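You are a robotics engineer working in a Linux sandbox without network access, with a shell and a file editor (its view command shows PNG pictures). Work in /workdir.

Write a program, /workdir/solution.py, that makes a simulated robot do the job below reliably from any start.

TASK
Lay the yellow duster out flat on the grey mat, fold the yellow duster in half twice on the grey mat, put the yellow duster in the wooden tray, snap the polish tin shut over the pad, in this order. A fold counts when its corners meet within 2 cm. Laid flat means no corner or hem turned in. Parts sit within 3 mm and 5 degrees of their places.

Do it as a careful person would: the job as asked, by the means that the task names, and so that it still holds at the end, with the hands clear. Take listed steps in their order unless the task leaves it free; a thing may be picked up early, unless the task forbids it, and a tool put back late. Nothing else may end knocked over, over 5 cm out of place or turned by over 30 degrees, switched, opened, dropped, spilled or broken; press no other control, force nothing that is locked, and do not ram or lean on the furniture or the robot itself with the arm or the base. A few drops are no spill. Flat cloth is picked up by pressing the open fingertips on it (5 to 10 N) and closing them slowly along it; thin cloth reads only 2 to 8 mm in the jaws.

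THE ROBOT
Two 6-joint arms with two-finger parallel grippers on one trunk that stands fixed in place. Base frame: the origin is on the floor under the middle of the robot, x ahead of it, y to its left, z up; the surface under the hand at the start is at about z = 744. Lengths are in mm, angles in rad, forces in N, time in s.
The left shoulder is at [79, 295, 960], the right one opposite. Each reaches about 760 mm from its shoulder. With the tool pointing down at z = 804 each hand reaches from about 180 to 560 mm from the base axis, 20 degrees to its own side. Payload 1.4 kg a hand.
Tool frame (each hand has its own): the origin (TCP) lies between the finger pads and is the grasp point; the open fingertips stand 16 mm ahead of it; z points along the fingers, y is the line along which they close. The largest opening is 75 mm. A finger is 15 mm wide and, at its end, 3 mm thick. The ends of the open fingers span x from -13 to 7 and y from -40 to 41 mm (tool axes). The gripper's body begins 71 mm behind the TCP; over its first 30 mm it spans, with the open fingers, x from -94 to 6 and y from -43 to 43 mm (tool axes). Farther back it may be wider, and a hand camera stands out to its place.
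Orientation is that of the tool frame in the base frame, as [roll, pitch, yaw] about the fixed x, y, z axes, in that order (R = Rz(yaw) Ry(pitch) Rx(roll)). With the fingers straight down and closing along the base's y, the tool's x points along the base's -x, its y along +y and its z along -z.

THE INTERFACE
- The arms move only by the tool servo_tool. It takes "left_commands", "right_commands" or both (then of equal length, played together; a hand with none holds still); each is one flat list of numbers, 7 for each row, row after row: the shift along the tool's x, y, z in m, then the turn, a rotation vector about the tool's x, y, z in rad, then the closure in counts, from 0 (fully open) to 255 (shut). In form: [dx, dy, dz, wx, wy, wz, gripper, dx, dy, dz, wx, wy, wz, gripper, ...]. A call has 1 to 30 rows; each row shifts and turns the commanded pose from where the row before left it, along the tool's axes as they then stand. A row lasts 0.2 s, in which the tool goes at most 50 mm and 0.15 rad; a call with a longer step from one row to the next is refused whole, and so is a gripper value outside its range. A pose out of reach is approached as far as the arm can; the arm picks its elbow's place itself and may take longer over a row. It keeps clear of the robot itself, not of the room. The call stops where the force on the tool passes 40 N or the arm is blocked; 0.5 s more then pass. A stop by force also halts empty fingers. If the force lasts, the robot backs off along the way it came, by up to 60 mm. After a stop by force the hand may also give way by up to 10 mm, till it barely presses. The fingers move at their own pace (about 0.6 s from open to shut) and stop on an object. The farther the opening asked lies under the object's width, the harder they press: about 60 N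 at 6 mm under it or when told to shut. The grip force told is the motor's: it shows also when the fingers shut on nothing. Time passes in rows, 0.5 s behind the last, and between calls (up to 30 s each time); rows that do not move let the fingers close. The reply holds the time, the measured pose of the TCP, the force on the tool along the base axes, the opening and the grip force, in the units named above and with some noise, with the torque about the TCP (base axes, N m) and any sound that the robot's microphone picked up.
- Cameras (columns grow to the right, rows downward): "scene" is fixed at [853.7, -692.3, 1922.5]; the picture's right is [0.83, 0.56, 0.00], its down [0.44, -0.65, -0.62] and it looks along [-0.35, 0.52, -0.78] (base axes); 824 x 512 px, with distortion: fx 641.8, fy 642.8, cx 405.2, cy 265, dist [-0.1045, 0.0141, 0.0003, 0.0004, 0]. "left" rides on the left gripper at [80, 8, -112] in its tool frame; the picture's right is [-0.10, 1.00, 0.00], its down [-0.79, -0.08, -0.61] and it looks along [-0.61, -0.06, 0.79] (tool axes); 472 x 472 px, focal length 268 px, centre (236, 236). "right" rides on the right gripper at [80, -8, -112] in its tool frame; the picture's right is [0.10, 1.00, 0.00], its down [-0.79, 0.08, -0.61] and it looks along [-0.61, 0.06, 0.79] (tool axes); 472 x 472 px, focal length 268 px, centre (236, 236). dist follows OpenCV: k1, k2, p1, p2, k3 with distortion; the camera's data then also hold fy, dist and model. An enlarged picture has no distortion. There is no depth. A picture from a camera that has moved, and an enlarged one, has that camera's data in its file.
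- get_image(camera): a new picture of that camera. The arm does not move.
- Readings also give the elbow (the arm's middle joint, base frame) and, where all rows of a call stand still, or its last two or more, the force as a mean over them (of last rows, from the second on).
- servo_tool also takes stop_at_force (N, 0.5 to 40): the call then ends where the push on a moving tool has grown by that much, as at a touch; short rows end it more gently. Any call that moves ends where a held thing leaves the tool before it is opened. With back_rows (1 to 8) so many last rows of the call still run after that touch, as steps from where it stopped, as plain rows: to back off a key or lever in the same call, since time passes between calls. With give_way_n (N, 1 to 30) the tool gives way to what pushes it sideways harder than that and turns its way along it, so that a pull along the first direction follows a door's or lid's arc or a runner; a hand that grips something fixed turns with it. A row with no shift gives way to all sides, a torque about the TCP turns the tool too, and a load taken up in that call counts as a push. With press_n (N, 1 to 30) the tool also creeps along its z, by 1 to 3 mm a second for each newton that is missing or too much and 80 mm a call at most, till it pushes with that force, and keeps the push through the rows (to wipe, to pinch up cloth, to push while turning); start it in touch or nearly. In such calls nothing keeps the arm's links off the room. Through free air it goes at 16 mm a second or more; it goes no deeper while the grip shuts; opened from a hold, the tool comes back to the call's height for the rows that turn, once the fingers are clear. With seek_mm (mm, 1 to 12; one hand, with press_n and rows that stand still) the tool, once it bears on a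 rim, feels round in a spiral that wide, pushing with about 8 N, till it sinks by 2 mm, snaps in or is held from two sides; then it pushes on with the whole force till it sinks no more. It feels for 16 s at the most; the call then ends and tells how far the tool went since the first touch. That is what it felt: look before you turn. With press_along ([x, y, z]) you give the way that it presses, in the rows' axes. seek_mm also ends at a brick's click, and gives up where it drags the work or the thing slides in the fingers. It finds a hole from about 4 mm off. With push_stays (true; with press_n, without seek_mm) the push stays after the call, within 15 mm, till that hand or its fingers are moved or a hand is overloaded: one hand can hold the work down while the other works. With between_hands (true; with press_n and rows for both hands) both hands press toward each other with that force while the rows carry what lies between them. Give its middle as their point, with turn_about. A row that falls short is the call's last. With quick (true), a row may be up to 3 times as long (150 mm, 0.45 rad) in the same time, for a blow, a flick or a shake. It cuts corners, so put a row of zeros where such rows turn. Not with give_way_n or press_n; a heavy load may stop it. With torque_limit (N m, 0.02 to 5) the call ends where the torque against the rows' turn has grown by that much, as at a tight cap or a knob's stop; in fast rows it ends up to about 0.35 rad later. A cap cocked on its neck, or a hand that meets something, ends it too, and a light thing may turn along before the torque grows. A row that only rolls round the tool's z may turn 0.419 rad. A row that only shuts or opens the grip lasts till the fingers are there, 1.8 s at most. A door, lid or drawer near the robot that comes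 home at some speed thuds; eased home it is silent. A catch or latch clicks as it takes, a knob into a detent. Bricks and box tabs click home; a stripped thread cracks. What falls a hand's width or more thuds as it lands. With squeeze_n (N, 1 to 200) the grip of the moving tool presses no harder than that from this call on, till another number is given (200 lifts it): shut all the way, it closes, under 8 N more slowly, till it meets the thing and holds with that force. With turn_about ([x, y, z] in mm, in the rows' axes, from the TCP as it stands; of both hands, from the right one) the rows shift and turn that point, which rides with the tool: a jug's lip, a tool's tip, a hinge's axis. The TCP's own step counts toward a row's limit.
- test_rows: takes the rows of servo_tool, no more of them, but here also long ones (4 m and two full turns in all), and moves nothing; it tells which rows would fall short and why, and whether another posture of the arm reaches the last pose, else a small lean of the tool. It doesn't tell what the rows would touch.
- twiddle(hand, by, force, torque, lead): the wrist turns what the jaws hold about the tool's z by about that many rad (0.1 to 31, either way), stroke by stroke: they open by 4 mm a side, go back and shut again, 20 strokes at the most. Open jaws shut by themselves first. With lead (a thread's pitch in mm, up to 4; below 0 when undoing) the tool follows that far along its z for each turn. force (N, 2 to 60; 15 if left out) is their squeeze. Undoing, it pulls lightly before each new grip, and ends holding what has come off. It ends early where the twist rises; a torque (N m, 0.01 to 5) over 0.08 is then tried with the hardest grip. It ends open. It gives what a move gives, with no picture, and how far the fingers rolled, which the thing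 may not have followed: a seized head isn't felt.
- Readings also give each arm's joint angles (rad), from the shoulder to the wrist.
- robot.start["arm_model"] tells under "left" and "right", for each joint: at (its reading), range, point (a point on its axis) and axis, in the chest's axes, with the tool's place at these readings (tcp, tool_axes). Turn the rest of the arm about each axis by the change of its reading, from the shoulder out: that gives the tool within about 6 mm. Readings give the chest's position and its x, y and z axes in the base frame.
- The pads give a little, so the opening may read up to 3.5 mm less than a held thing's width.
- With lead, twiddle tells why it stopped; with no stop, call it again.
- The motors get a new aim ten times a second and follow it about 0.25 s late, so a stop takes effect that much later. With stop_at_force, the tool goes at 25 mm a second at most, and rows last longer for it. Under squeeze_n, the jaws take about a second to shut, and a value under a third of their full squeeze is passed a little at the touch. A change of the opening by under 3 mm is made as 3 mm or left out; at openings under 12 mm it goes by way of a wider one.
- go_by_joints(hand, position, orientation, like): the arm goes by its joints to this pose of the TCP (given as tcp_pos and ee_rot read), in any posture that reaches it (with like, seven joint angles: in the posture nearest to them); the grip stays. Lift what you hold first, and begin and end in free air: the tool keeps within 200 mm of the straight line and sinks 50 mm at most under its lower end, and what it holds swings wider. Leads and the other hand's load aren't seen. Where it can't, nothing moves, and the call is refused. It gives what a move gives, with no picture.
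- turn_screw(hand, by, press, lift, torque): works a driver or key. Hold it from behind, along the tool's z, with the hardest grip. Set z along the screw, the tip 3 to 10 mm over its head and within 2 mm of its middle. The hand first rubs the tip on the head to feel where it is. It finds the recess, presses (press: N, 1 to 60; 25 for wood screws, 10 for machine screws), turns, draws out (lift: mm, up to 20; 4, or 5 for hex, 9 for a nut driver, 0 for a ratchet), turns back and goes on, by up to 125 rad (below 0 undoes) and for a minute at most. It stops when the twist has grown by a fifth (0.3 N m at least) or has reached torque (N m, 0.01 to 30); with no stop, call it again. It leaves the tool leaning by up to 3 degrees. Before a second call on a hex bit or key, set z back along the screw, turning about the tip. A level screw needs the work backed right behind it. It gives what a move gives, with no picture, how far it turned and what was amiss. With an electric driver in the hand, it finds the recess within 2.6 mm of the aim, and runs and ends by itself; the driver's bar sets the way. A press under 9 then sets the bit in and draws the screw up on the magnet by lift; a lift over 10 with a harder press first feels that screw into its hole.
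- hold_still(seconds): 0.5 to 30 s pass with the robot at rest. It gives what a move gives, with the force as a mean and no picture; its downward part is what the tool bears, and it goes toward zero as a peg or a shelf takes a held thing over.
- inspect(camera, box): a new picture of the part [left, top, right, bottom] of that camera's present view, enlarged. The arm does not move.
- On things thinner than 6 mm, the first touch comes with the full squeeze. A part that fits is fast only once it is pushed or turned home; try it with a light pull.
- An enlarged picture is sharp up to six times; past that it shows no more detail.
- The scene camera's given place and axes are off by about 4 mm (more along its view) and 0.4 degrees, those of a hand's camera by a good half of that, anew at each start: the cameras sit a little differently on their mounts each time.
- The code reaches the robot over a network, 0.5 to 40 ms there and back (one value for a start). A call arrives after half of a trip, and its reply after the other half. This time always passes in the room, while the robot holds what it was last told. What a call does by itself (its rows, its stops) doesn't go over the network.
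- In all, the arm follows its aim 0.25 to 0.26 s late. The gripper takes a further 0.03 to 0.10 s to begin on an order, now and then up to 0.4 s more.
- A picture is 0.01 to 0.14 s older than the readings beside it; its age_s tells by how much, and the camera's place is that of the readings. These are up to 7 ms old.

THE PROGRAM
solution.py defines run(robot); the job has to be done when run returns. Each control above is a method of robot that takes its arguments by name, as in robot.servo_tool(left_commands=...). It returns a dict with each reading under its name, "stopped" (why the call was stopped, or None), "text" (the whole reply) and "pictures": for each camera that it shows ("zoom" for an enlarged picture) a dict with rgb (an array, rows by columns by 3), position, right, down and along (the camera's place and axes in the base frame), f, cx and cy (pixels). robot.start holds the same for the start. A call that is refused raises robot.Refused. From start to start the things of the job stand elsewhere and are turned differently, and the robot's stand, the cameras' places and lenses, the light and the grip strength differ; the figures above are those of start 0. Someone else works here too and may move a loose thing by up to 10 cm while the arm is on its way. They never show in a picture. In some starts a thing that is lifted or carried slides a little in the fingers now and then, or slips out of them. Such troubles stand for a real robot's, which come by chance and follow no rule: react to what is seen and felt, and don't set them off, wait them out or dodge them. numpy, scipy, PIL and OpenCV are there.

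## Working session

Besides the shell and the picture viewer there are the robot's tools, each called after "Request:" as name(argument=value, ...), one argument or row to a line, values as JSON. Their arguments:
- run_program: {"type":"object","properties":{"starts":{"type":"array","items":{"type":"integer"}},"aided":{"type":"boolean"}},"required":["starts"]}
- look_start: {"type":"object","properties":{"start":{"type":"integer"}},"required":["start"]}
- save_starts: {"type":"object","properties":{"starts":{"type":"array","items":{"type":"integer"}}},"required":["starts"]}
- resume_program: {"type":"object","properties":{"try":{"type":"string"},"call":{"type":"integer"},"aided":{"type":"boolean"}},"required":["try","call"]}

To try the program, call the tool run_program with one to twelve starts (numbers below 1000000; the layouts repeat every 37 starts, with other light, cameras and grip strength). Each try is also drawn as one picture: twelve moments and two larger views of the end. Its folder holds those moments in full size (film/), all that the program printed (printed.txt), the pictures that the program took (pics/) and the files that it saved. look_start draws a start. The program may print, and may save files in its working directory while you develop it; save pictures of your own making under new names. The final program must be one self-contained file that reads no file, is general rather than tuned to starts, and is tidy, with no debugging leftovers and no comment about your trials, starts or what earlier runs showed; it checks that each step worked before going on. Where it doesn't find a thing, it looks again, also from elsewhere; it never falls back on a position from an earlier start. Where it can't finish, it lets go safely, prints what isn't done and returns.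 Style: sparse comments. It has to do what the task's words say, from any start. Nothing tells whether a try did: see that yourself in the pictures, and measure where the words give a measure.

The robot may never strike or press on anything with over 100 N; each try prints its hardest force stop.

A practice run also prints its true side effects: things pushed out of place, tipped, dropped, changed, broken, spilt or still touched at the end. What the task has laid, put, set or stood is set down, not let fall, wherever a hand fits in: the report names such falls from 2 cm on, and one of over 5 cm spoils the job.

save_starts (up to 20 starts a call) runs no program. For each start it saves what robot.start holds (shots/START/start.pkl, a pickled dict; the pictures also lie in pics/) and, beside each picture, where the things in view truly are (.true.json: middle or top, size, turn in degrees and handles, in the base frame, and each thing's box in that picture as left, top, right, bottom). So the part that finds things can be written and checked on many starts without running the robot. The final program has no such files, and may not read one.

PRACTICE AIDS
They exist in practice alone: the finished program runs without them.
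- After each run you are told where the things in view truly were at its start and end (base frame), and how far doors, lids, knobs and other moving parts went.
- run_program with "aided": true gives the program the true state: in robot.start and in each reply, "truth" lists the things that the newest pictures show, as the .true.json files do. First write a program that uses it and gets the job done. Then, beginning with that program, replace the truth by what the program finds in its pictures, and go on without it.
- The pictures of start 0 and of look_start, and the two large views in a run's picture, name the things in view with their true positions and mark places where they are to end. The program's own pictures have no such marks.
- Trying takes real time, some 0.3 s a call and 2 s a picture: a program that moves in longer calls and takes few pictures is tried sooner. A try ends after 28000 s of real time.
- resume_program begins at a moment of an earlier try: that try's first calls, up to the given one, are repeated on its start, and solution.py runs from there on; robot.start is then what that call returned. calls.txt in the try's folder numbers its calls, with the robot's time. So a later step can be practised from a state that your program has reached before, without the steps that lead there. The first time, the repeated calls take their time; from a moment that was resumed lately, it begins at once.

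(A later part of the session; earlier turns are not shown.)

View /workdir/view/a.jpg

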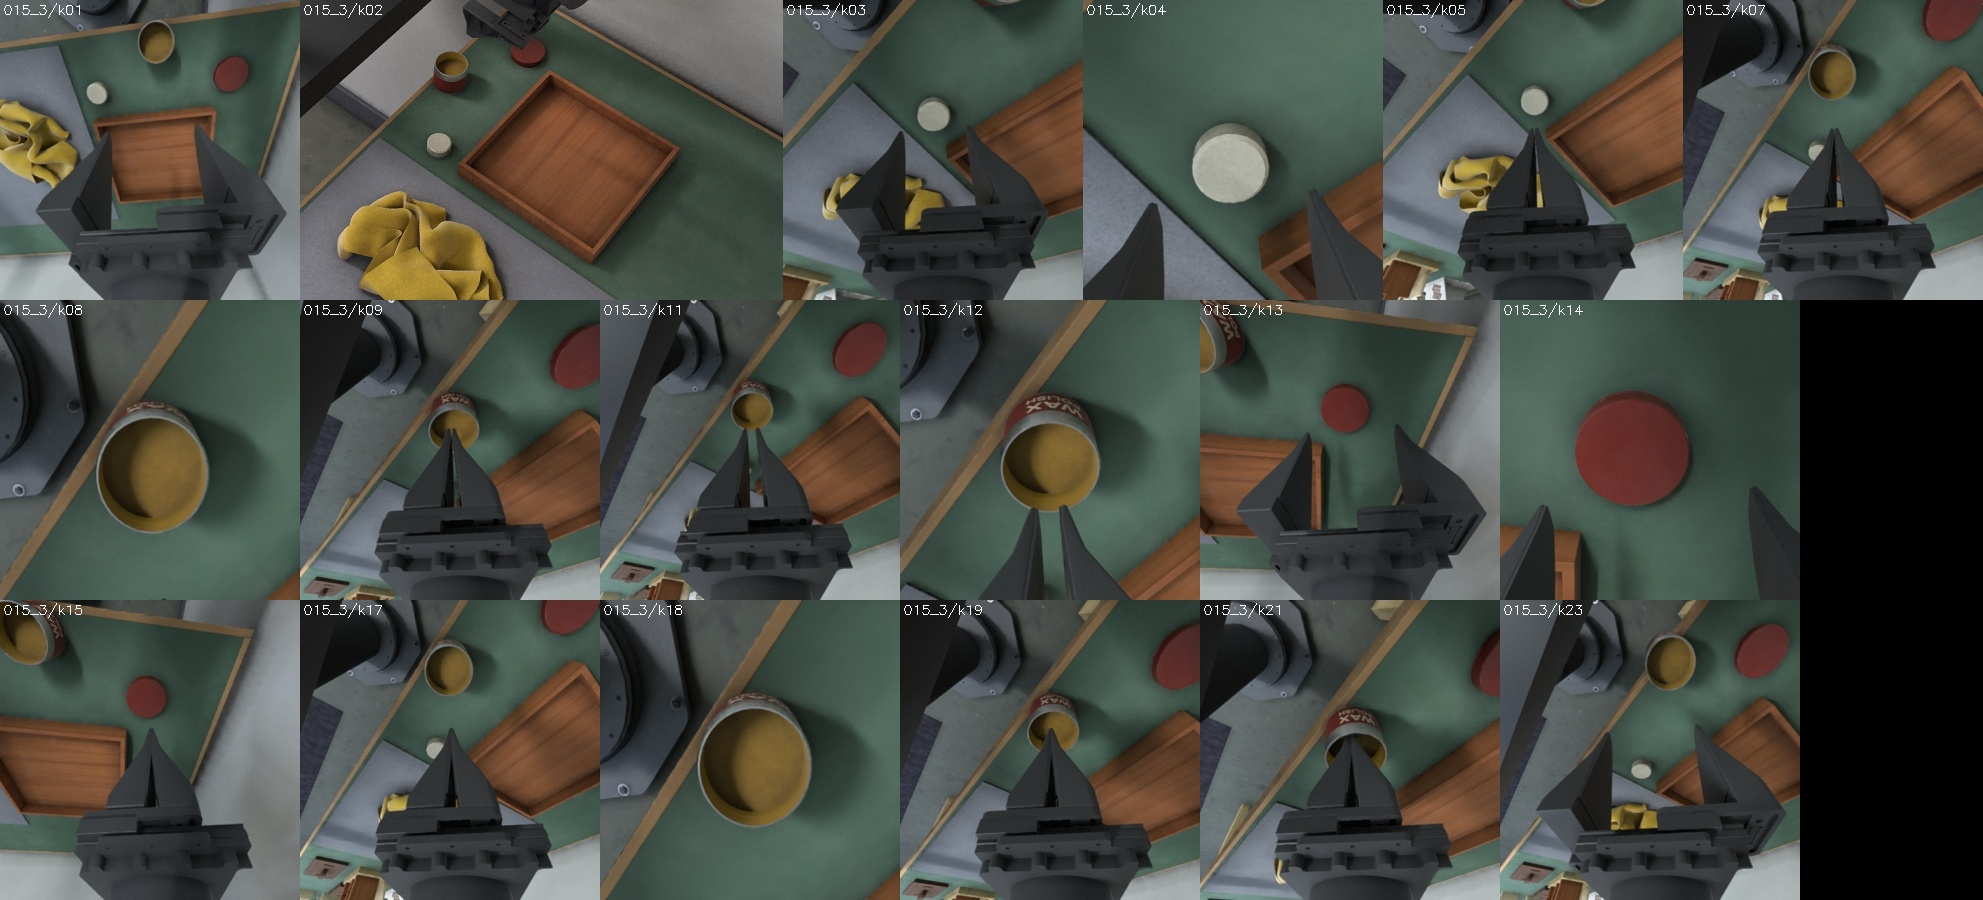

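```bash
cd /workdir; ls; ls dev src; wc -l src/* dev/*; cat src/00_geometry.py src/10_camera.py
```

```text
__pycache__
dev
pics
runs
shots
solution.py
src
start0
view
dev:
base0.py
base1.py
build.sh
camerr.py
col.py
debug.py
e1.py
e2.py
e3.py
kin0.py
lib.py
mont.py
mt.py
reg.pkl
reg.py
reg2.py
reg3.py
seq.py
t1.py
t2.py
t3.py
t4.py
t5.py
t6.py
t7.py
x1.py
x2.py
x3.py
x4.py
x5.py
x6.py
x7.py

src:
00_geometry.py
10_camera.py
20_rig.py
30_outline.py
40_job.py
    152 src/00_geometry.py
    184 src/10_camera.py
    183 src/20_rig.py
    101 src/30_outline.py
    141 src/40_job.py
     50 dev/base0.py
    122 dev/base1.py
      9 dev/build.sh
     27 dev/camerr.py
     19 dev/col.py
     75 dev/debug.py
     18 dev/e1.py
     30 dev/e2.py
     42 dev/e3.py
     15 dev/kin0.py
      5 dev/lib.py
     17 dev/mont.py
     10 dev/mt.py
   3114 dev/reg.pkl
     65 dev/reg.py
     19 dev/reg2.py
     31 dev/reg3.py
     17 dev/seq.py
      8 dev/t1.py
     19 dev/t2.py
     25 dev/t3.py
     20 dev/t4.py
     10 dev/t5.py
     15 dev/t6.py
      8 dev/t7.py
     52 dev/x1.py
     32 dev/x2.py
     35 dev/x3.py
    103 dev/x4.py
     22 dev/x5.py
    147 dev/x6.py
     48 dev/x7.py
   4990 total
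"""Lay out, fold and stow the duster, then snap the polish tin shut over its pad.

Lengths are in mm. A pose is (tip, R): the point between the fingertips and the tool's axes.
"""
import itertools

import cv2
import numpy as np
from scipy.ndimage import gaussian_filter1d, map_coordinates
from scipy.optimize import least_squares
from scipy.spatial.transform import Rotation

LEFT, RIGHT = HANDS = ('left', 'right')
TABLE_Z, MAT_Z = 740.0, 744.0
MAT_HALF = np.array([240.0, 250.0])
LONG, SHORT = 350.0, 327.0
SIDE = (LONG * SHORT) ** 0.5
ARM_BASE = {LEFT: np.array([60.0, 300.0, 960.0]), RIGHT: np.array([60.0, -300.0, 960.0])}
TIP = np.array([0.0, 0.0, 16.0])
UP = np.array([0.0, 0.0, 1.0])
FULL_GAP = 75.0


class Setback(Exception):
    """A step did not work; it may be tried again."""


# ---------------------------------------------------------------- geometry

def vec(*values):
    return np.array(values, float)


def at(point, z):
    return vec(point[0], point[1], z)


def norm(v):
    return float(np.linalg.norm(v))


def unit(v):
    return v / (norm(v) + 1e-9)


def heading(v):
    return float(np.arctan2(v[1], v[0]))


def toward(angle):
    return vec(np.cos(angle), np.sin(angle))


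def across(v):
    return vec(-v[1], v[0])


def wrap(angle, period=2 * np.pi):
    return (angle + period / 2) % period - period / 2


def turn(rotvec):
    return cv2.Rodrigues(np.asarray(rotvec, float))[0]


def turn_between(R0, R1):
    return Rotation.from_matrix(R0.T @ R1).as_rotvec()


def tool(azimuth, tilt=0.0):
    """Fingers down, leaning toward the azimuth and closing across it."""
    return turn([0, 0, azimuth]) @ turn([0, np.pi - tilt, 0])


def bearing(hand, point):
    return heading(point[:2] - ARM_BASE[hand][:2])


def attitude(hand, tip, R):
    """R as a lean (a level rotation vector) and an azimuth within half a turn of the arm's bearing."""
    lean = unit(np.cross(-UP, R[:, 2])) * np.arccos(np.clip(-R[2, 2], -1, 1))
    ahead = bearing(hand, tip)
    return vec(lean[0], lean[1], ahead + wrap(heading(-turn(-lean) @ R[:, 0]) - ahead))


def from_attitude(angles):
    return turn(at(angles, 0)) @ tool(angles[2])


def posture(hand, tip, R):
    """A point on each joint's axis, the axes, and the margin to the arm's limits."""
    upper, fore, link = 264.0, 252.2, 74.0
    wrist = tip - R @ (TIP + [44, 0, 166.3])
    swing = bearing(hand, wrist)
    plane = turn([0, 0, swing])
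    out, hinge = plane[:, 0], plane[:, 1]
    M = plane.T @ R
    pitch = np.arctan2(M[0, 2], M[2, 2]) % (2 * np.pi)
    yaw, roll = np.arcsin(np.clip(-M[1, 2], -1, 1)), np.arctan2(M[1, 0], M[1, 1])
    shoulder = ARM_BASE[hand] + 20 * out
    knuckle = wrist - link * (np.sin(pitch) * out + np.cos(pitch) * UP)
    span = knuckle - shoulder
    bend = np.arccos(np.clip((span @ span - upper ** 2 - fore ** 2) / (2 * upper * fore), -1, 1))
    lift = np.arctan2(span @ out, span[2]) - np.arctan2(fore * np.sin(bend), upper + fore * np.cos(bend))
    elbow = shoulder + upper * (np.sin(lift) * out + np.cos(lift) * UP)
    bend += 0.2402
    margin = min((upper + fore - 4 - norm(span)) / 200, 2.06 - lift, lift + 1.536, 3.054 - bend,
                 1.536 - abs(pitch - lift - bend), 1.536 - abs(yaw), 2.06 - abs(roll), 1.45 - abs(swing),
                 (norm((wrist - shoulder)[:2]) - 70) / 100)
    points = [ARM_BASE[hand], shoulder, elbow, knuckle, wrist, wrist]
    axes = [UP, hinge, hinge, hinge, np.cos(pitch) * out - np.sin(pitch) * UP, R[:, 2]]
    return points, axes, margin


def balls(hand, tip, R):
    """Centres and radii of balls that hold the hand and the forearm."""
    _, _, elbow, knuckle, wrist, _ = posture(hand, tip, R)[0]
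    parts = np.array([(-5, 0, -35, 32), (-44, 0, -120, 68), (65, 0, -130, 42), (-44, 0, -180, 52)], float)
    arm = [knuckle + share * (elbow - knuckle) for share in (0, 0.25, 0.5, 0.75, 1)]
    return np.vstack([tip + parts[:, :3] @ R.T, arm]), np.r_[parts[:, 3], [52] * len(arm)]


def clearance(poses):
    """The room between the two arms."""
    (left, left_radii), (right, right_radii) = (balls(hand, *poses[hand][:2]) for hand in HANDS)
    return (np.linalg.norm(left[:, None] - right, axis=2) - left_radii[:, None] - right_radii).min()


def with_offsets(hand, tip, R, offsets):
    """The pose that results from turning each joint by its offset."""
    points, axes, _ = posture(hand, tip, R)
    for point, axis, offset in reversed(list(zip(points, axes, offsets))):
        step = turn(axis * offset)
        tip, R = point + step @ (tip - point), step @ R
    return tip, R


class Frame:
    """A place and a turn on the table."""

    def __init__(self, origin, yaw):
        self.origin, self.yaw = np.array(origin[:2], float), float(yaw)
        self.x = toward(yaw)
        self.y = across(self.x)

    def world(self, local):
        return self.origin + np.asarray(local, float) @ np.array([self.x, self.y])

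    def local(self, world):
        return (np.asarray(world, float)[..., :2] - self.origin) @ np.array([self.x, self.y]).T


# ---------------------------------------------------------------- pictures

class View:
    """A picture with its camera."""

    def __init__(self, picture):
        self.rgb = picture['rgb']
        self.position = np.array(picture['position'], float)
        self.axes = np.array([picture['right'], picture['down'], picture['along']], float)
        self.focal = vec(picture['f'], picture.get('fy', picture['f']))
        self.centre = vec(picture['cx'], picture['cy']) - 0.5
        self.dist = list(picture.get('dist', (0, 0)))[:2]
        self.hidden = np.zeros(self.rgb.shape[:2], bool)
        logs = np.log(cv2.GaussianBlur(self.rgb.astype(np.float32), (0, 0), 0.8) + 4)
        self.red, self.blue, self.light = logs[..., 0] - logs[..., 1], logs[..., 2] - logs[..., 1], logs[..., 1]

    def moved(self, rotation, pivot, shift):
        other = object.__new__(View)
        other.__dict__.update(self.__dict__)
        other.position = pivot + rotation @ (self.position - pivot) + shift
        other.axes = self.axes @ rotation.T
        return other

    def stretch(self, flat):
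        r2 = np.minimum((flat ** 2).sum(-1, keepdims=True), 2)
        return 1 + self.dist[0] * r2 + self.dist[1] * r2 ** 2

    def project(self, points):
        local = (np.asarray(points, float) - self.position) @ self.axes.T
        flat = local[..., :2] / np.maximum(local[..., 2:], 1)
        return flat * self.stretch(flat) * self.focal + self.centre

    def rays(self, pixels):
        seen = flat = (np.asarray(pixels, float) - self.centre) / self.focal
        for _ in range(4):
            flat = seen / self.stretch(flat)
        return flat @ self.axes[:2] + self.axes[2]

    def ground(self, pixels, z):
        rays = self.rays(pixels)
        return (self.position + rays * (z - self.position[2]) / rays[..., 2:])[..., :2]

    def sample(self, image, points):
        """The image's values where a grid of points appears; nan outside the picture."""
        pixels = np.clip(self.project(points), -9, 9999).astype(np.float32)
        return cv2.remap(image.astype(np.float32), pixels, None, cv2.INTER_LINEAR, borderValue=np.nan)

    def hide(self, points, margin):
        """Marks the convex body with these corners as standing in the way."""
        depth = (points - self.position) @ self.axes[2] - 10
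        front, back = points[depth > 0], points[depth <= 0]
        if len(front):
            share = depth[depth > 0][:, None] / (depth[depth > 0][:, None] - depth[depth <= 0])
            cut = front[:, None] + share[..., None] * (back - front[:, None])
            hull = cv2.convexHull(np.round(self.project(np.vstack([front, *cut]))).astype(np.int32))
            body = np.zeros(self.hidden.shape, np.uint8)
            cv2.fillConvexPoly(body, hull, 1)
            self.hidden |= grown(body, margin)

    def yellow(self):
        return (self.blue < -0.33) & (self.red < -0.55 * self.blue) & (self.red > -0.02)

    def green(self):
        return (self.red < -0.11) & (self.blue < -0.03)

    def grey(self):
        return (abs(self.red) < 0.13) & (self.blue > -0.06) & (self.blue < 0.25)

    def wooden(self):
        return (self.red > 0.25) & (self.blue < -0.25) & (self.red > -0.65 * self.blue)


def disc(radius):
    return cv2.getStructuringElement(cv2.MORPH_ELLIPSE, (2 * int(radius) + 1,) * 2)


def grown(mask, radius):
    return cv2.dilate(mask.astype(np.uint8), disc(radius)) > 0


def shrunk(mask, radius):
    return cv2.erode(mask.astype(np.uint8), disc(radius)) > 0


def largest(mask):
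    count, labels, stats, _ = cv2.connectedComponentsWithStats(mask.astype(np.uint8))
    return labels == 1 + np.argmax(stats[1:, cv2.CC_STAT_AREA]) if count > 1 else mask


class Grid:
    """A square top view of the table; columns run along the frame's x, rows along its y."""

    def __init__(self, frame, half, cell):
        self.frame, self.cell = frame, cell
        self.ticks = np.arange(-half, half + cell / 2, cell)
        self.points = frame.world(np.dstack(np.meshgrid(self.ticks, self.ticks)))

    def level(self, z):
        return np.dstack([self.points, np.full(self.points.shape[:2], z)])

    def place(self, cells):
        return self.frame.world(self.ticks[0] + self.cell * np.asarray(cells, float))


def box_mean(image, half, cell):
    return cv2.blur(image, tuple(2 * int(round(h / cell)) + 1 for h in half), borderType=cv2.BORDER_CONSTANT)


def rough_mat(view):
    """The grey rectangle that the green table top surrounds."""
    cell, ring = 6, 36
    green = grown(shrunk(view.green(), 3), 3)
    table = np.zeros(green.shape, np.uint8)
    if green.any():
        cv2.fillConvexPoly(table, cv2.convexHull(cv2.findNonZero(green.astype(np.uint8))), 1)
    grey = (view.grey() | view.yellow()) & (table > 0)
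    share = np.prod(MAT_HALF) / np.prod(MAT_HALF + ring)
    best = (-np.inf, None)
    for yaw in np.radians(np.arange(-60, 31, 3)):
        grid = Grid(Frame((480, -100), yaw), 700, cell)
        is_green, is_grey = (np.nan_to_num(view.sample(m, grid.level(MAT_Z))) for m in (green, grey))
        inside = box_mean(is_green, MAT_HALF, cell)
        around = (box_mean(is_green, MAT_HALF + ring, cell) - share * inside) / (1 - share)
        score = around - 3 * inside + 2 * box_mean(is_grey, MAT_HALF, cell)
        row, column = np.unravel_index(np.argmax(score), score.shape)
        if score[row, column] > best[0]:
            best = (score[row, column], Frame(grid.place((column, row)), yaw))
    return best[1]


def mat_rim(mat, eye):
    """Points along the mat's outline as it appears from the eye, and their outward directions."""
    points, normals = [], []
    for axis, sign in itertools.product((0, 1), (-1, 1)):
        normal = sign * (mat.x, mat.y)[axis]
        middle = mat.origin + normal * MAT_HALF[axis]
        z = TABLE_Z if (eye[:2] - middle) @ normal > 0 else MAT_Z
        for step in np.linspace(-1, 1, 39) * (MAT_HALF[1 - axis] - 8):
            points.append(at(middle + step * across(normal), z))
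            normals.append(at(normal, 0))
    return np.array(points), np.array(normals)


def match_rim(view, mat, reach):
    """Seeks the step from grey to green within reach (px) of the mat's expected outline."""
    points, normals = mat_rim(mat, view.position)
    pixels = view.project(points)
    along = view.project(points + np.cross(UP, normals)) - pixels
    out = along[:, ::-1] * [1, -1] / (np.linalg.norm(along, axis=1, keepdims=True) + 1e-9)
    out *= np.sign(((view.project(points + normals) - pixels) * out).sum(1))[:, None]
    steps = np.arange(-reach - 3, reach + 3.1, 0.5)
    probes = pixels[:, None] + out[:, None] * steps[:, None]

    def read(image, outside=np.nan):
        return map_coordinates(image.astype(np.float32), [probes[..., 1], probes[..., 0]], order=1, cval=outside)

    tint, light = read(view.red + view.blue), read(view.light)
    fits = (read(view.grey() & ~view.hidden)[:, :-12] > 0.5) & (read(view.green())[:, 12:] > 0.5)
    fits &= light[:, :-12] > light[:, 12:] - 0.1
    drop = np.where(fits, (tint[:, :-4] - tint[:, 4:])[:, 4:-4], 0)
    peak = drop.max(1, keepdims=True)
    weight = np.clip(drop - 0.6 * peak, 0, None) * (abs(np.arange(drop.shape[1]) - drop.argmax(1)[:, None]) < 5)
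    shift = (weight * steps[6:-6]).sum(1) / (weight.sum(1) + 1e-9)
    good = (peak[:, 0] > 0.1) & ((points - view.position) @ view.axes[2] > 30)
    return good, (pixels + out * shift[:, None])[good], out[good]


def fit_to_rim(model, spread, reaches, noise):
    """Finds the parameters at which each (view, mat) of model(parameters) shows the rim where it is expected."""
    guess = np.zeros(len(spread))
    for reach in reaches:
        matches = [match_rim(view, mat, reach) for view, mat in model(guess * spread)]
        scale = max(reach / 6, noise)

        def misfit(x):
            errors = np.concatenate([((view.project(mat_rim(mat, view.position)[0][good]) - pixels) * out).sum(1)
                                     for (view, mat), (good, pixels, out) in zip(model(x * spread), matches)])
            return np.r_[np.sign(errors) * np.sqrt(np.log1p((errors / scale) ** 2)) / 2, x]

        result = least_squares(misfit, guess, max_nfev=15)
        guess = result.x
    return guess * spread, int((abs(result.fun[:-len(spread)]) < 0.5).sum())
```

```bash
cd /workdir; cat src/20_rig.py src/30_outline.py
```

```text
# ---------------------------------------------------------------- the robot

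def box(xs, ys, zs):
    return np.array(list(itertools.product(xs, ys, zs)), float)


def closure(gap):
    return 255 * (1 - gap / FULL_GAP)


SHUT, OPEN = 255.0, 0.0
TRUNK_PLATE = box((-30, 175), (-410, 410), (805, 860))
HAND_BODY = box((-100, 10), (-66, 66), (-62, -200))
HAND_CAMERA = box((0, 105), (-32, 32), (-92, -150))
FINGER = np.vstack([box((-14, 8), (-1, 5), (18,)), box((-50, 8), (-1, 28), (-62,))])
EYE = vec(80, 0, -112)


class Rig:
    """The robot, with its readings corrected by what the cameras showed."""

    def __init__(self, robot):
        self.robot, self.state = robot, robot.start
        self.errors = {hand: np.zeros(15) for hand in HANDS}
        self.scene_error = np.zeros(6)
        self.scene = View(robot.start['pictures'].get('scene') or self.picture('scene'))
        self.grip = {hand: SHUT if self.state[hand + '_grasp_force'] > 5 else closure(self.gap(hand))
                     for hand in HANDS}

    def gap(self, hand):
        return float(np.clip(self.state[hand + '_finger_gap'], 0, FULL_GAP))

    def force(self, hand):
        return np.array(self.state[hand + '_contact_force'], float)

    def torque(self, hand):
        return np.array(self.state[hand + '_torque'], float)

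    def reading(self, hand):
        R = Rotation.from_euler('xyz', self.state[hand + '_ee_rot']).as_matrix()
        return self.state[hand + '_tcp_pos'] + R @ TIP, R

    def pose(self, hand):
        tip, R = with_offsets(hand, *self.reading(hand), self.errors[hand][:6])
        return tip + self.errors[hand][6:9], R

    def tip(self, hand):
        return self.pose(hand)[0]

    def as_read(self, hand, tip, R):
        return with_offsets(hand, tip - self.errors[hand][6:9], R, -self.errors[hand][:6])

    def reaches(self, hand, tip, R, margin=0.05):
        eye = tip + R @ (EYE - TIP)
        if eye[0] < 208 and eye[2] < 895 or posture(hand, tip, R)[2] < 0:
            return False
        return posture(hand, *self.as_read(hand, tip, R))[2] > margin

    def leaned(self, hand, tip, R, margin=0.05):
        """R, leaned away from the shoulder as far as it takes to reach the tip."""
        axis = at(-across(toward(bearing(hand, tip))), 0)
        for angle in np.arange(0, 1.7, 0.025):
            if self.reaches(hand, tip, turn(axis * angle) @ R, margin):
                return turn(axis * angle) @ R
        return R

    def course(self, goals, step, rows):
        """For each hand the (tip, R, grip) that lead through its goals in short steps."""
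        paths = {hand: [(*self.pose(hand), self.grip[hand])] for hand in goals}
        for stage in range(max(map(len, goals.values()))):
            legs, count = {}, rows
            for hand, path in paths.items():
                goal = goals[hand][stage] if stage < len(goals[hand]) else (None, None, None)
                tip, R, grip = (old if new is None else new for old, new in zip(path[-1], goal))
                moves = goal[0] is not None or goal[1] is not None
                start = attitude(hand, *path[-1][:2])
                spin = attitude(hand, tip, self.leaned(hand, tip, R) if moves else R) - start
                legs[hand] = (path[-1][0], start, path[-1][2], tip - path[-1][0], spin, grip - path[-1][2], moves)
                count = max(count, int(np.ceil(norm(tip - path[-1][0]) / step)), int(np.ceil(norm(spin) / 0.13)))
            for hand, (tip, start, grip, shift, spin, squeeze, moves) in legs.items():
                for share in np.arange(1, count + 1) / count:
                    there, turned = tip + shift * share, from_attitude(start + spin * share)
                    paths[hand].append((there, self.leaned(hand, there, turned, 0.02) if moves else turned,
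                                        grip + squeeze * share))
        return paths

    def move(self, goals, step=42, rows=1, rest=0, **options):
        """Takes each hand through its (tip, R, grip) goals; None keeps a part as it is."""
        goals = {hand: goal if isinstance(goal, list) else [goal] for hand, goal in goals.items()}
        paths = self.course(goals, step, rows)
        for hand, path in paths.items():
            if min(posture(hand, tip, R)[2] for tip, R, _ in path) < -0.2:
                raise Setback(f'the way is out of the {hand} arm\'s reach')
        read = [[(*self.as_read(hand, tip, R), grip) for tip, R, grip in path] for hand, path in paths.items()]
        commands = []
        for before, after in itertools.pairwise(zip(*read)):
            legs = [(R0, tip1 - R1 @ TIP - tip0 + R0 @ TIP, turn_between(R0, R1), np.clip(grip, 0, 255))
                    for (tip0, R0, _), (tip1, R1, grip) in zip(before, after)]
            parts = max(1, *(int(np.ceil(max(norm(shift) / 49, norm(spin) / 0.148))) for _, shift, spin, _ in legs))
            for part in range(parts):
                commands.append([[*(shift @ R @ turn(spin * part / parts) / parts / 1000), *(spin / parts), grip]
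                                 for R, shift, spin, grip in legs])
        commands += [[[0] * 6 + row[6:] for row in commands[-1]]] * rest
        for first in range(0, len(commands), 30):
            batch = np.round(commands[first:first + 30], 6)
            self.state = self.robot.servo_tool(
                **{hand + '_commands': batch[:, i].ravel().tolist() for i, hand in enumerate(goals)}, **options)
            self.grip.update(zip(goals, batch[-1, :, 6]))
            if self.state['stopped']:
                break
        return self.state['stopped']

    def go(self, goals, **options):
        """A move through free air; it has to arrive."""
        for _ in range(3):
            if not self.move(goals, **options):
                return
            goals = {hand: self.remaining(hand, goal) for hand, goal in goals.items()}
        raise Setback('the arm was stopped on its way')

    def remaining(self, hand, goal):
        if not isinstance(goal, list):
            return goal
        placed = [i for i, (tip, _, _) in enumerate(goal) if tip is not None]
        return goal[min(placed, key=lambda i: norm(goal[i][0] - self.tip(hand)), default=0):]

    def settle(self, goals, within=1.5):
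        for _ in range(3):
            if all(norm(self.tip(hand) - goal[0]) < within for hand, goal in goals.items()):
                break
            self.move(goals)

    def picture(self, camera, window=None):
        if window is None:
            return self.robot.get_image(camera=camera)['pictures'][camera]
        return self.robot.inspect(camera=camera, box=[int(v) for v in window])['pictures']['zoom']

    def corrected(self, view, hand, reading, errors):
        tip, R = with_offsets(hand, *reading, errors[:6])
        view = view.moved(turn(reading[1] @ errors[9:12]), view.position, reading[1] @ errors[12:])
        return view.moved(R @ reading[1].T, reading[0], tip + errors[6:9] - reading[0])

    def look(self, camera, window=None):
        view = View(self.picture(camera, window))
        if camera == 'scene':
            view = view.moved(turn(self.scene_error[:3]), view.position, self.scene_error[3:])
        else:
            view = self.corrected(view, camera, self.reading(camera), self.errors[camera])
        return self.masked(view, camera)

    def masked(self, view, camera):
        """Marks where the robot itself stands in the picture."""
        scale = view.focal[0] / 268
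        view.hide(TRUNK_PLATE, 4 * scale)
        for hand in HANDS:
            tip, R = self.pose(hand)
            parts = [(FINGER + [0, self.gap(hand) / 2, 0]) * [1, side, 1] for side in (-1, 1)] + [HAND_BODY]
            for part in parts + [HAND_CAMERA] * (hand != camera):
                view.hide(tip + (part - TIP) @ R.T, scale * (7 if hand == camera else 2))
            if hand != camera:
                cube = box(*[(-50, 50)] * 3)
                for ends in itertools.pairwise(posture(hand, tip, R)[0][:5]):
                    view.hide(np.vstack([end + cube for end in ends]), 1)
        return view

    def zoom_on(self, points):
        """The scene camera's picture of these points."""
        pixels = self.scene.project(points)
        size = self.scene.rgb.shape[1::-1]
        low, high = np.clip(pixels.min(0), 0, np.subtract(size, 60)), np.clip(pixels.max(0), 60, size)
        return self.look('scene', [*low, *np.maximum(high, low + 60)])

    def viewpoint(self, hand, target, height, azimuth):
        """A pose from which the hand's camera, about this high above the target, sees it clear of the fingers."""
        options = itertools.product(np.arange(-0.2, 0.9, 0.05), (0.25, 0.15, 0.05), (1, 0.9, 0.8, 0.7))
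        for tilt, ahead, scale in sorted(options, key=lambda o: abs(o[0] + 0.1) - 2 * o[1] - 2 * o[2]):
            R, sight = tool(azimuth, tilt), tool(azimuth, tilt + ahead)[:, 2]
            tip = target + sight * scale * height / sight[2] - R @ (EYE - TIP)
            if self.reaches(hand, tip, R, 0.08):
                return tip, R
        raise Setback('the arm cannot look there')


# ---------------------------------------------------------------- the duster's outline

def filled(mask):
    contours, _ = cv2.findContours(mask.astype(np.uint8), cv2.RETR_EXTERNAL, cv2.CHAIN_APPROX_NONE)
    return cv2.drawContours(np.zeros(mask.shape, np.uint8), contours, -1, 1, cv2.FILLED) > 0


def fit_line(points):
    middle = points.mean(0)
    direction = np.linalg.svd(points - middle, full_matrices=False)[2][0]
    return middle, direction * np.sign(direction @ (points[-1] - points[0]))


def crossing(first, second):
    return first[0] + first[1] * ((second[0] - first[0]) @ across(second[1])) / (first[1] @ across(second[1]) + 1e-9)


def straight_run(points, slack=6):
    """The chord from the first point as far as the points keep to a straight line."""
    for end in range(10, len(points), 3):
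        if abs((points[:end] - points[0]) @ across(unit(points[end] - points[0]))).max() > slack:
            return points[end - 3] - points[0]
    return points[-1] - points[0]


class Tip:
    """A place on the rim; its quality tells how much it looks like one of the duster's corners."""

    def __init__(self, outline, index):
        sides = [outline.rim[(index + way * np.arange(200)) % len(outline.rim)] for way in (1, -1)]
        lines = [fit_line(side[5:26]) for side in sides]
        self.point = outline.rim[index]
        self.angle = (heading(lines[1][1]) - heading(lines[0][1])) % (2 * np.pi)
        self.inward = toward(heading(lines[0][1]) + self.angle / 2)
        self.hems = [straight_run(side) for side in sides]
        self.blunt = norm(crossing(*lines) - self.point)
        square = np.exp(-((self.angle - np.pi / 2) / 0.35) ** 2 - (max(self.blunt - 4, 0) / 7) ** 2)
        straight = np.mean([min(norm(hem) / 120, 1) for hem in self.hems])
        self.quality = max(square * (0.4 + 0.6 * straight), float(np.interp(self.angle, (1.1, 2.6), (0.45, 0))))

    def link(self, other):
        """How likely the other tip is the next corner along one of this one's hems."""
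        chord = other.point - self.point
        fits = max(np.exp(-(wrap(heading(hem) - heading(chord)) / 0.22) ** 2) * min(norm(hem) / norm(chord), 1) ** 0.5
                   for hem in self.hems)
        return self.quality * fits * np.interp(norm(chord), (120, 320, 375, 410), (0, 1, 1, 0))


class Outline:
    """Where the duster lies: yellow in some view and bare table in none."""

    CELL = 2

    def __init__(self, frame, views, z=MAT_Z + 2):
        self.grid, self.views = Grid(frame, 560, self.CELL), views
        level = self.grid.level(z)
        yellow = np.zeros(level.shape[:2], bool)
        self.bare = yellow.copy()
        for view in views:
            cloth = filled(view.yellow())
            yellow |= view.sample(cloth, level) > 0.5
            self.bare |= view.sample(~cloth & ~view.hidden, level) > 0.5
        self.mask = filled(largest(grown(shrunk(yellow & ~self.bare, 1), 1)))
        self.area = self.mask.sum() * self.CELL ** 2
        if self.area < 2500:
            raise Setback('the duster is not in sight')
        contour = max(cv2.findContours(self.mask.astype(np.uint8), cv2.RETR_EXTERNAL, cv2.CHAIN_APPROX_NONE)[0],
                      key=len)[:, 0]
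        self.rim, self.sure = self.traced(contour, grown(self.bare, 3)[contour[:, 1], contour[:, 0]])
        self.points = self.grid.points[self.mask]
        self.centre = self.points.mean(0)

    def traced(self, contour, sure):
        """The rim anticlockwise in steps of one cell, and where it borders on bare table."""
        rim = gaussian_filter1d(self.grid.place(contour), 1.2, axis=0, mode='wrap')
        if cv2.contourArea(rim.astype(np.float32), True) < 0:
            rim, sure = rim[::-1], sure[::-1]
        way = np.r_[0, np.cumsum(np.linalg.norm(np.diff(rim, axis=0), axis=1))]
        steps = np.arange(0, way[-1], self.CELL)
        return np.c_[np.interp(steps, way, rim[:, 0]), np.interp(steps, way, rim[:, 1])], np.interp(steps, way, sure) > 0.5

    def tips(self):
        """The places where the rim sticks out, and plain places between them."""
        ahead, behind = (np.roll(self.rim, shift, 0) - self.rim for shift in (-18, 18))
        angles = (np.arctan2(behind[:, 1], behind[:, 0]) - np.arctan2(ahead[:, 1], ahead[:, 0])) % (2 * np.pi)
        free, found = self.sure & (angles < 3.4), []
        for index in np.argsort(angles):
            if free[index]:
                found.append(Tip(self, index))
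                free[np.arange(index - 20, index + 21) % len(free)] = False
        return found

    def inward(self, point, radius=45):
        """The direction in which the cloth lies from a point of its rim."""
        near = self.points[np.linalg.norm(self.points - point, axis=1) < radius]
        return unit(near.mean(0) - point) if len(near) else unit(self.centre - point)

    def best(self, score):
        return self.rim[np.argmax(np.where(self.sure, score, score - 1e4))]
```

```bash
cd /workdir; cat src/40_job.py dev/debug.py dev/build.sh
```

```text
# ---------------------------------------------------------------- the job

ARM_SPREAD = vec(*[0.03] * 6, *[6] * 3, *[0.004] * 3, *[2] * 3)
PINCH_GAP = 44


class Bench:
    """The robot at the table: finding its way about, looking and pinching."""

    def __init__(self, robot):
        self.rig = Rig(robot)
        self.mat = self.work = None
        self.posts = {}

    def find_mat(self):
        rig = self.rig
        for attempt in range(3):
            view = rig.masked(View(rig.picture('scene')), 'scene')
            rough = rough_mat(view)

            def model(x):
                return [(view.moved(turn(x[:3]), view.position, x[3:6]), Frame(rough.origin + x[6:8], rough.yaw + x[8]))]

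            fit, support = fit_to_rim(model, vec(*[0.005] * 3, *[4] * 3, 30, 30, 0.1), (14, 6, 3), 0.5)
            if support >= 25:
                rig.scene_error, self.mat = fit[:6], model(fit)[0][1]
                break
            rig.go({hand: (vec(260, side * 380, 1000 + 60 * attempt), tool(0, 0.2), OPEN)
                    for hand, side in zip(HANDS, (1, -1))})
        else:
            raise Setback('the grey mat is not in sight')
        corner = self.mat.world(MAT_HALF * [-1, 1] + [14, -22])
        self.work = Frame((max(corner[0], 295), min(corner[1], 60)), self.mat.yaw)

    def spot(self, x, y, z=0):
        """A point given from where the flat duster's near left corner belongs."""
        return at(self.work.world((x, y)), MAT_Z + z)

    def calibrate(self):
        """Learns how each arm's readings are off, from several views of the mat's edges."""
        rig = self.rig
        tours = {LEFT: [(170, 200, 300, 0.4), (-20, 250, 240, -0.3), (60, 330, 380, 0.2), (100, 150, 400, -0.3)],
                 RIGHT: [(170, -190, 300, -0.3), (-80, -220, 240, 0.4), (130, 130, 330, 0.0), (60, -150, 420, 0.2)]}
        seen = {hand: [] for hand in HANDS}
        for stops in zip(*tours.values()):
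            goals = {}
            for hand, (x, y, height, swing) in zip(tours, stops):
                target = at(self.mat.world((x, y)), MAT_Z)
                goals[hand] = (*rig.viewpoint(hand, target, height, bearing(hand, target) + swing), OPEN)
            rig.move(goals, rest=1)
            for hand in HANDS:
                seen[hand].append((rig.masked(View(rig.picture(hand)), hand), rig.reading(hand)))
        for hand in HANDS:
            def model(x):
                return [(rig.corrected(view, hand, reading, x), self.mat) for view, reading in seen[hand]]

            errors, support = fit_to_rim(model, ARM_SPREAD, (36, 16, 6, 3), 0.7)
            note('calibrated', hand, np.degrees(errors[:6]), errors[6:9], np.degrees(errors[9:12]), errors[12:], support)
            if support < 80:
                raise Setback("the mat's edges are not in sight")
            rig.errors[hand] = errors

    def post(self, hand, x=170, y=None):
        """The pose from which a hand overlooks its half of the duster."""
        target = self.spot(x, (-70 if hand == LEFT else -290) if y is None else y)
        return (*self.rig.viewpoint(hand, target, 420, bearing(hand, target) / 2), OPEN)

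    def scene_view(self):
        corners = self.mat.world(box((-300, 300), (-290, 370), (0,))[:, :2])
        return self.rig.zoom_on([at(corner, MAT_Z) for corner in corners])

    def survey(self, hands=HANDS):
        self.rig.go({hand: self.post(hand) for hand in hands}, rest=1)
        return self.outline(hands)

    def outline(self, hands, marks=()):
        result = Outline(self.mat, [self.scene_view()] + [self.rig.look(hand) for hand in hands])
        show(self, result, marks)
        return result

    def grasp_pose(self, hand, point, closing, play=0.6):
        """The pose for a pinch with both fingertips on the mat, closing about along the given direction."""
        rig, tip = self.rig, at(point, MAT_Z)
        square = heading(closing) + np.pi / 2
        options = [(square + flip + swing, tilt, abs(swing) + 1.5 * abs(tilt - 0.1)
                    + 0.25 * abs(wrap(square + flip + swing - bearing(hand, tip))))
                   for flip in (0, np.pi) for swing in np.linspace(-play, play, 9) for tilt in np.arange(-0.3, 0.66, 0.05)]
        for azimuth, tilt, _ in sorted(options, key=lambda option: option[2]):
            R = tool(azimuth, tilt)
            if rig.reaches(hand, tip, R) and rig.reaches(hand, tip + 70 * UP, R, 0.02):
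                return R
        return None

    def hover(self, aims, height=75):
        """Brings each hand over its (point, closing direction)."""
        goals = {}
        for hand, (point, closing) in aims.items():
            R = self.grasp_pose(hand, point, closing)
            if R is None:
                raise Setback(f'the duster is out of the {hand} arm\'s reach')
            over = at(point, MAT_Z + height)
            lead = at(point, max(over[2], min(over[2] + 60, self.rig.tip(hand)[2])))
            goals[hand] = [(lead, R, OPEN), (over, R, OPEN)]
        self.rig.go(goals, rest=1)

    def pinch(self, aims, gap=PINCH_GAP, press=6):
        """Presses the open fingertips on the cloth and closes them along it."""
        rig = self.rig
        poses = {hand: self.grasp_pose(hand, *aim) for hand, aim in aims.items()}
        if any(R is None for R in poses.values()):
            raise Setback('the duster is out of reach')
        for height in (35, 7):
            rig.move({hand: (at(aims[hand][0], MAT_Z + height), R, closure(gap)) for hand, R in poses.items()}, step=25)
        for hand in aims:
            down = [round(float(v), 3) for v in -UP @ rig.pose(hand)[1]]
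            rig.move({hand: (None, None, None)}, rows=5, press_n=press, press_along=down)
            note('pressed', hand, rig.tip(hand), 'aim', aims[hand][0])
            rig.move({hand: (None, None, SHUT)}, rows=6, press_n=press, press_along=down)
            if rig.grip[hand] < SHUT or rig.gap(hand) > 12:
                rig.move({hand: (None, None, SHUT)})
            note('pinched', hand, rig.tip(hand), 'gap', rig.gap(hand))

    def holds(self, hand):
        return self.rig.grip[hand] > 250 and self.rig.gap(hand) > 0.4

    def pick(self, hand, choose, outline):
        """Pinches where choose(outline) tells, after a close look."""
        aim = choose(outline)
        for _ in range(4):
            self.hover({hand: aim})
            before, aim = aim, choose(self.outline([hand]))
            if norm(aim[0] - before[0]) < 45:
                break
        self.pinch({hand: aim})
        return self.holds(hand)

    def let_go(self, hands, away=None):
        rig = self.rig
        rig.move({hand: (None, None, closure(50)) for hand in hands}, rows=3)
        rig.move({hand: (rig.tip(hand) + 100 * UP + (0 if away is None else away[hand]), None, None) for hand in hands})

# ---- dev hooks
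import time as _t, pickle as _p
np.set_printoptions(linewidth=220,suppress=True,precision=1)
_LOG=open('log.txt','w'); _S={'n':0,'truth':None,'img':0,'t0':_t.time(),'time':0}
def note(*a): print(*[round(x,2) if isinstance(x,float) else x for x in a],file=_LOG,flush=True)
LIMIT=[700,2400]
class Watchdog(BaseException): pass
class Spy:
    def __init__(s,r): s.r=r; s.start=r.start; s.Refused=r.Refused; _S['truth']=r.start.get('truth')
    def __getattr__(s,name):
        f=getattr(s.r,name)
        def call(**k):
            if _S['n']>LIMIT[0] or _t.time()-_S['t0']>LIMIT[1]: raise Watchdog()
            t=_t.time(); r=f(**k); _S['n']+=1
            if r.get('truth'): _S['truth']=r['truth']
            if 'time_s' in r:
                _S['time']=r['time_s']
                extra=[l for l in r['text'].split('\n') if l and not l.startswith(('left_','right_','chest','time_s','left joints','right joints','taken'))]
                hs=[h for h in HANDS if h+'_commands' in k] or [k.get('hand','left')]
                note(f"  #{_S['n']} {name} t={r['time_s']} w={_t.time()-_S['t0']:.0f}",len(k.get(hs[0]+'_commands',[]))//7,{a:b for a,b in k.items() if 'commands' not in a and a!='press_along'} or '',*[f"{h[0]}{np.round(r[h+'_tcp_pos']).astype(int).tolist()} F{np.round(r[h+'_contact_force']).astype(int).tolist()} g{r[h+'_finger_gap']}" for h in hs],*extra)
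            return r
        return call
def true(name):
    return next((x for x in (_S['truth'] or []) if x['name']==name and 'centre' in x),None)
def show(bench,o,marks=(),tag=''):
    g=Grid(Frame(bench.mat.world((0,40)),bench.mat.yaw+np.pi/2),350,1.4); L=g.level(MAT_Z+2)[::-1,:][::1,::-1][:, :]
    L=g.level(MAT_Z+2)[:,::-1]
    def px(p):
        q=(g.frame.local(p)-g.ticks[0])/g.cell; return (int(round(len(g.ticks)-1-q[0])),int(round(q[1])))
    im=np.zeros(L.shape,np.float32); done=np.zeros(L.shape[:2],bool)
    for v in o.views[::-1]:
        c=np.dstack([v.sample(v.rgb[...,i],L) for i in (2,1,0)]); ok=(v.sample(~v.hidden|v.yellow(),L)>.5)&~done
        im[ok]=c[ok]; done|=ok
    im=np.ascontiguousarray(np.clip(np.nan_to_num(im)*1.3,0,255).astype(np.uint8))
    for p,s in zip(o.rim,o.sure): cv2.circle(im,px(p),0,(0,255,0) if s else (0,0,255))
    d=true('yellow duster'); _S['img']+=1; s=f"{_S['img']} #{_S['n']} t={_S['time']:.0f} A={o.area/SIDE**2:.2f}"
    if d:
        for i,c in enumerate(d['own_corners']):
            cv2.circle(im,px(c),3,(255,0,255),-1); cv2.putText(im,f'{i}:{c[2]-744:.0f}',px(c),0,.45,(255,255,255),1)
        note('VIEW',s,'corners',np.array(d['own_corners']).astype(int).tolist(),'open',d['lies_open'],'top',d['top_z']); s+=f" open={d['lies_open']}"
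    else: note('VIEW',s)
    for h in HANDS: cv2.drawMarker(im,px(bench.rig.tip(h)),(255,255,0),cv2.MARKER_CROSS,10,1)
    for m in marks: cv2.drawMarker(im,px(m),(0,0,255),cv2.MARKER_TILTED_CROSS,10,1)
    cv2.putText(im,s+' '+tag,(4,im.shape[0]-8),0,.55,(255,255,255),1)
    cv2.imwrite(f"v{_S['img']:02d}.jpg",im)
    _p.dump(dict(rim=o.rim,sure=o.sure,mask=np.packbits(o.mask),shape=o.mask.shape,mat=(bench.mat.origin,bench.mat.yaw),truth=d),open(f"o{_S['img']:02d}.pkl",'wb'))
def snap(b,name,hand=None):
    rig=b.rig; _S['img']+=1
    if hand: v=rig.look(hand)
    else:
        P=[rig.tip(h)+d for h in HANDS if b.holds(h) for d in (vec(0,0,60),vec(0,0,-100))]+[b.spot(x,y) for x in (-20,380) for y in (20,-400)]
        v=rig.zoom_on(P)
    cv2.imwrite(f"v{_S['img']:02d}.jpg",cv2.putText(v.rgb[...,::-1].copy(),name,(4,40),0,.7,(255,255,255),1))
    d=true('yellow duster')
    if d: note('SNAP',_S['img'],name,'corners',np.array(d['own_corners']).astype(int).tolist(),'open',d['lies_open'],'top',d['top_z'],*[rig.tip(h) for h in HANDS])
def run(robot):
    import traceback
    try: main(Spy(robot))
    except (Exception,Watchdog): note(traceback.format_exc()); print(traceback.format_exc()[-600:])
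def dump(views,tip,*a):
    d=true('yellow duster'); C=np.array(d['own_corners']) if d else np.zeros((0,3)); ims=[]
    for v in views:
        im=v.rgb[...,::-1].copy()
        cv2.drawMarker(im,tuple(int(x) for x in v.project(tip)),(0,0,255),cv2.MARKER_TILTED_CROSS,12,1)
        for i,c in enumerate(C): cv2.putText(im,str(i),tuple(int(x) for x in np.clip(v.project(c),-99,9999)),0,.6,(255,0,255),2)
        ims.append(cv2.resize(im,(int(im.shape[1]*472/im.shape[0]),472)))
    _S['img']+=1; cv2.imwrite(f"v{_S['img']:02d}.jpg",np.hstack(ims))
    note('TIP',_S['img'],tip,*a,'corners',C.astype(int).tolist(),'err',C[C[:,2].argmin()]-tip if len(C) else '')
def ready(robot,cls=None):
    b=(cls or Bench)(robot); rig=b.rig; key=str(np.round(rig.scene.position,1).tolist())
    if key in CALIB and robot.start.get('time_s',0)>1:
        c=CALIB[key]; rig.errors={h:np.array(c[h]) for h in HANDS}; rig.scene_error=np.array(c['scene']); b.mat=Frame(*c['mat']); b.work=Frame(*c['work'])
    else: b.find_mat(); b.calibrate()
    open('calib.txt','w').write(repr({key:dict({h:rig.errors[h].tolist() for h in HANDS},scene=rig.scene_error.tolist(),mat=(b.mat.origin.tolist(),b.mat.yaw),work=(b.work.origin.tolist(),b.work.yaw))}))
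    return b
#!/bin/sh
cd /workdir; cat src/*.py dev/debug.py $@ > solution.py
python3 - >> solution.py <<'E'
import glob
C={}
for f in sorted(glob.glob('/workdir/runs/*/calib.txt')): C.update(eval(open(f).read()))
print('CALIB='+repr(C))
E
python3 -m py_compile solution.py
```

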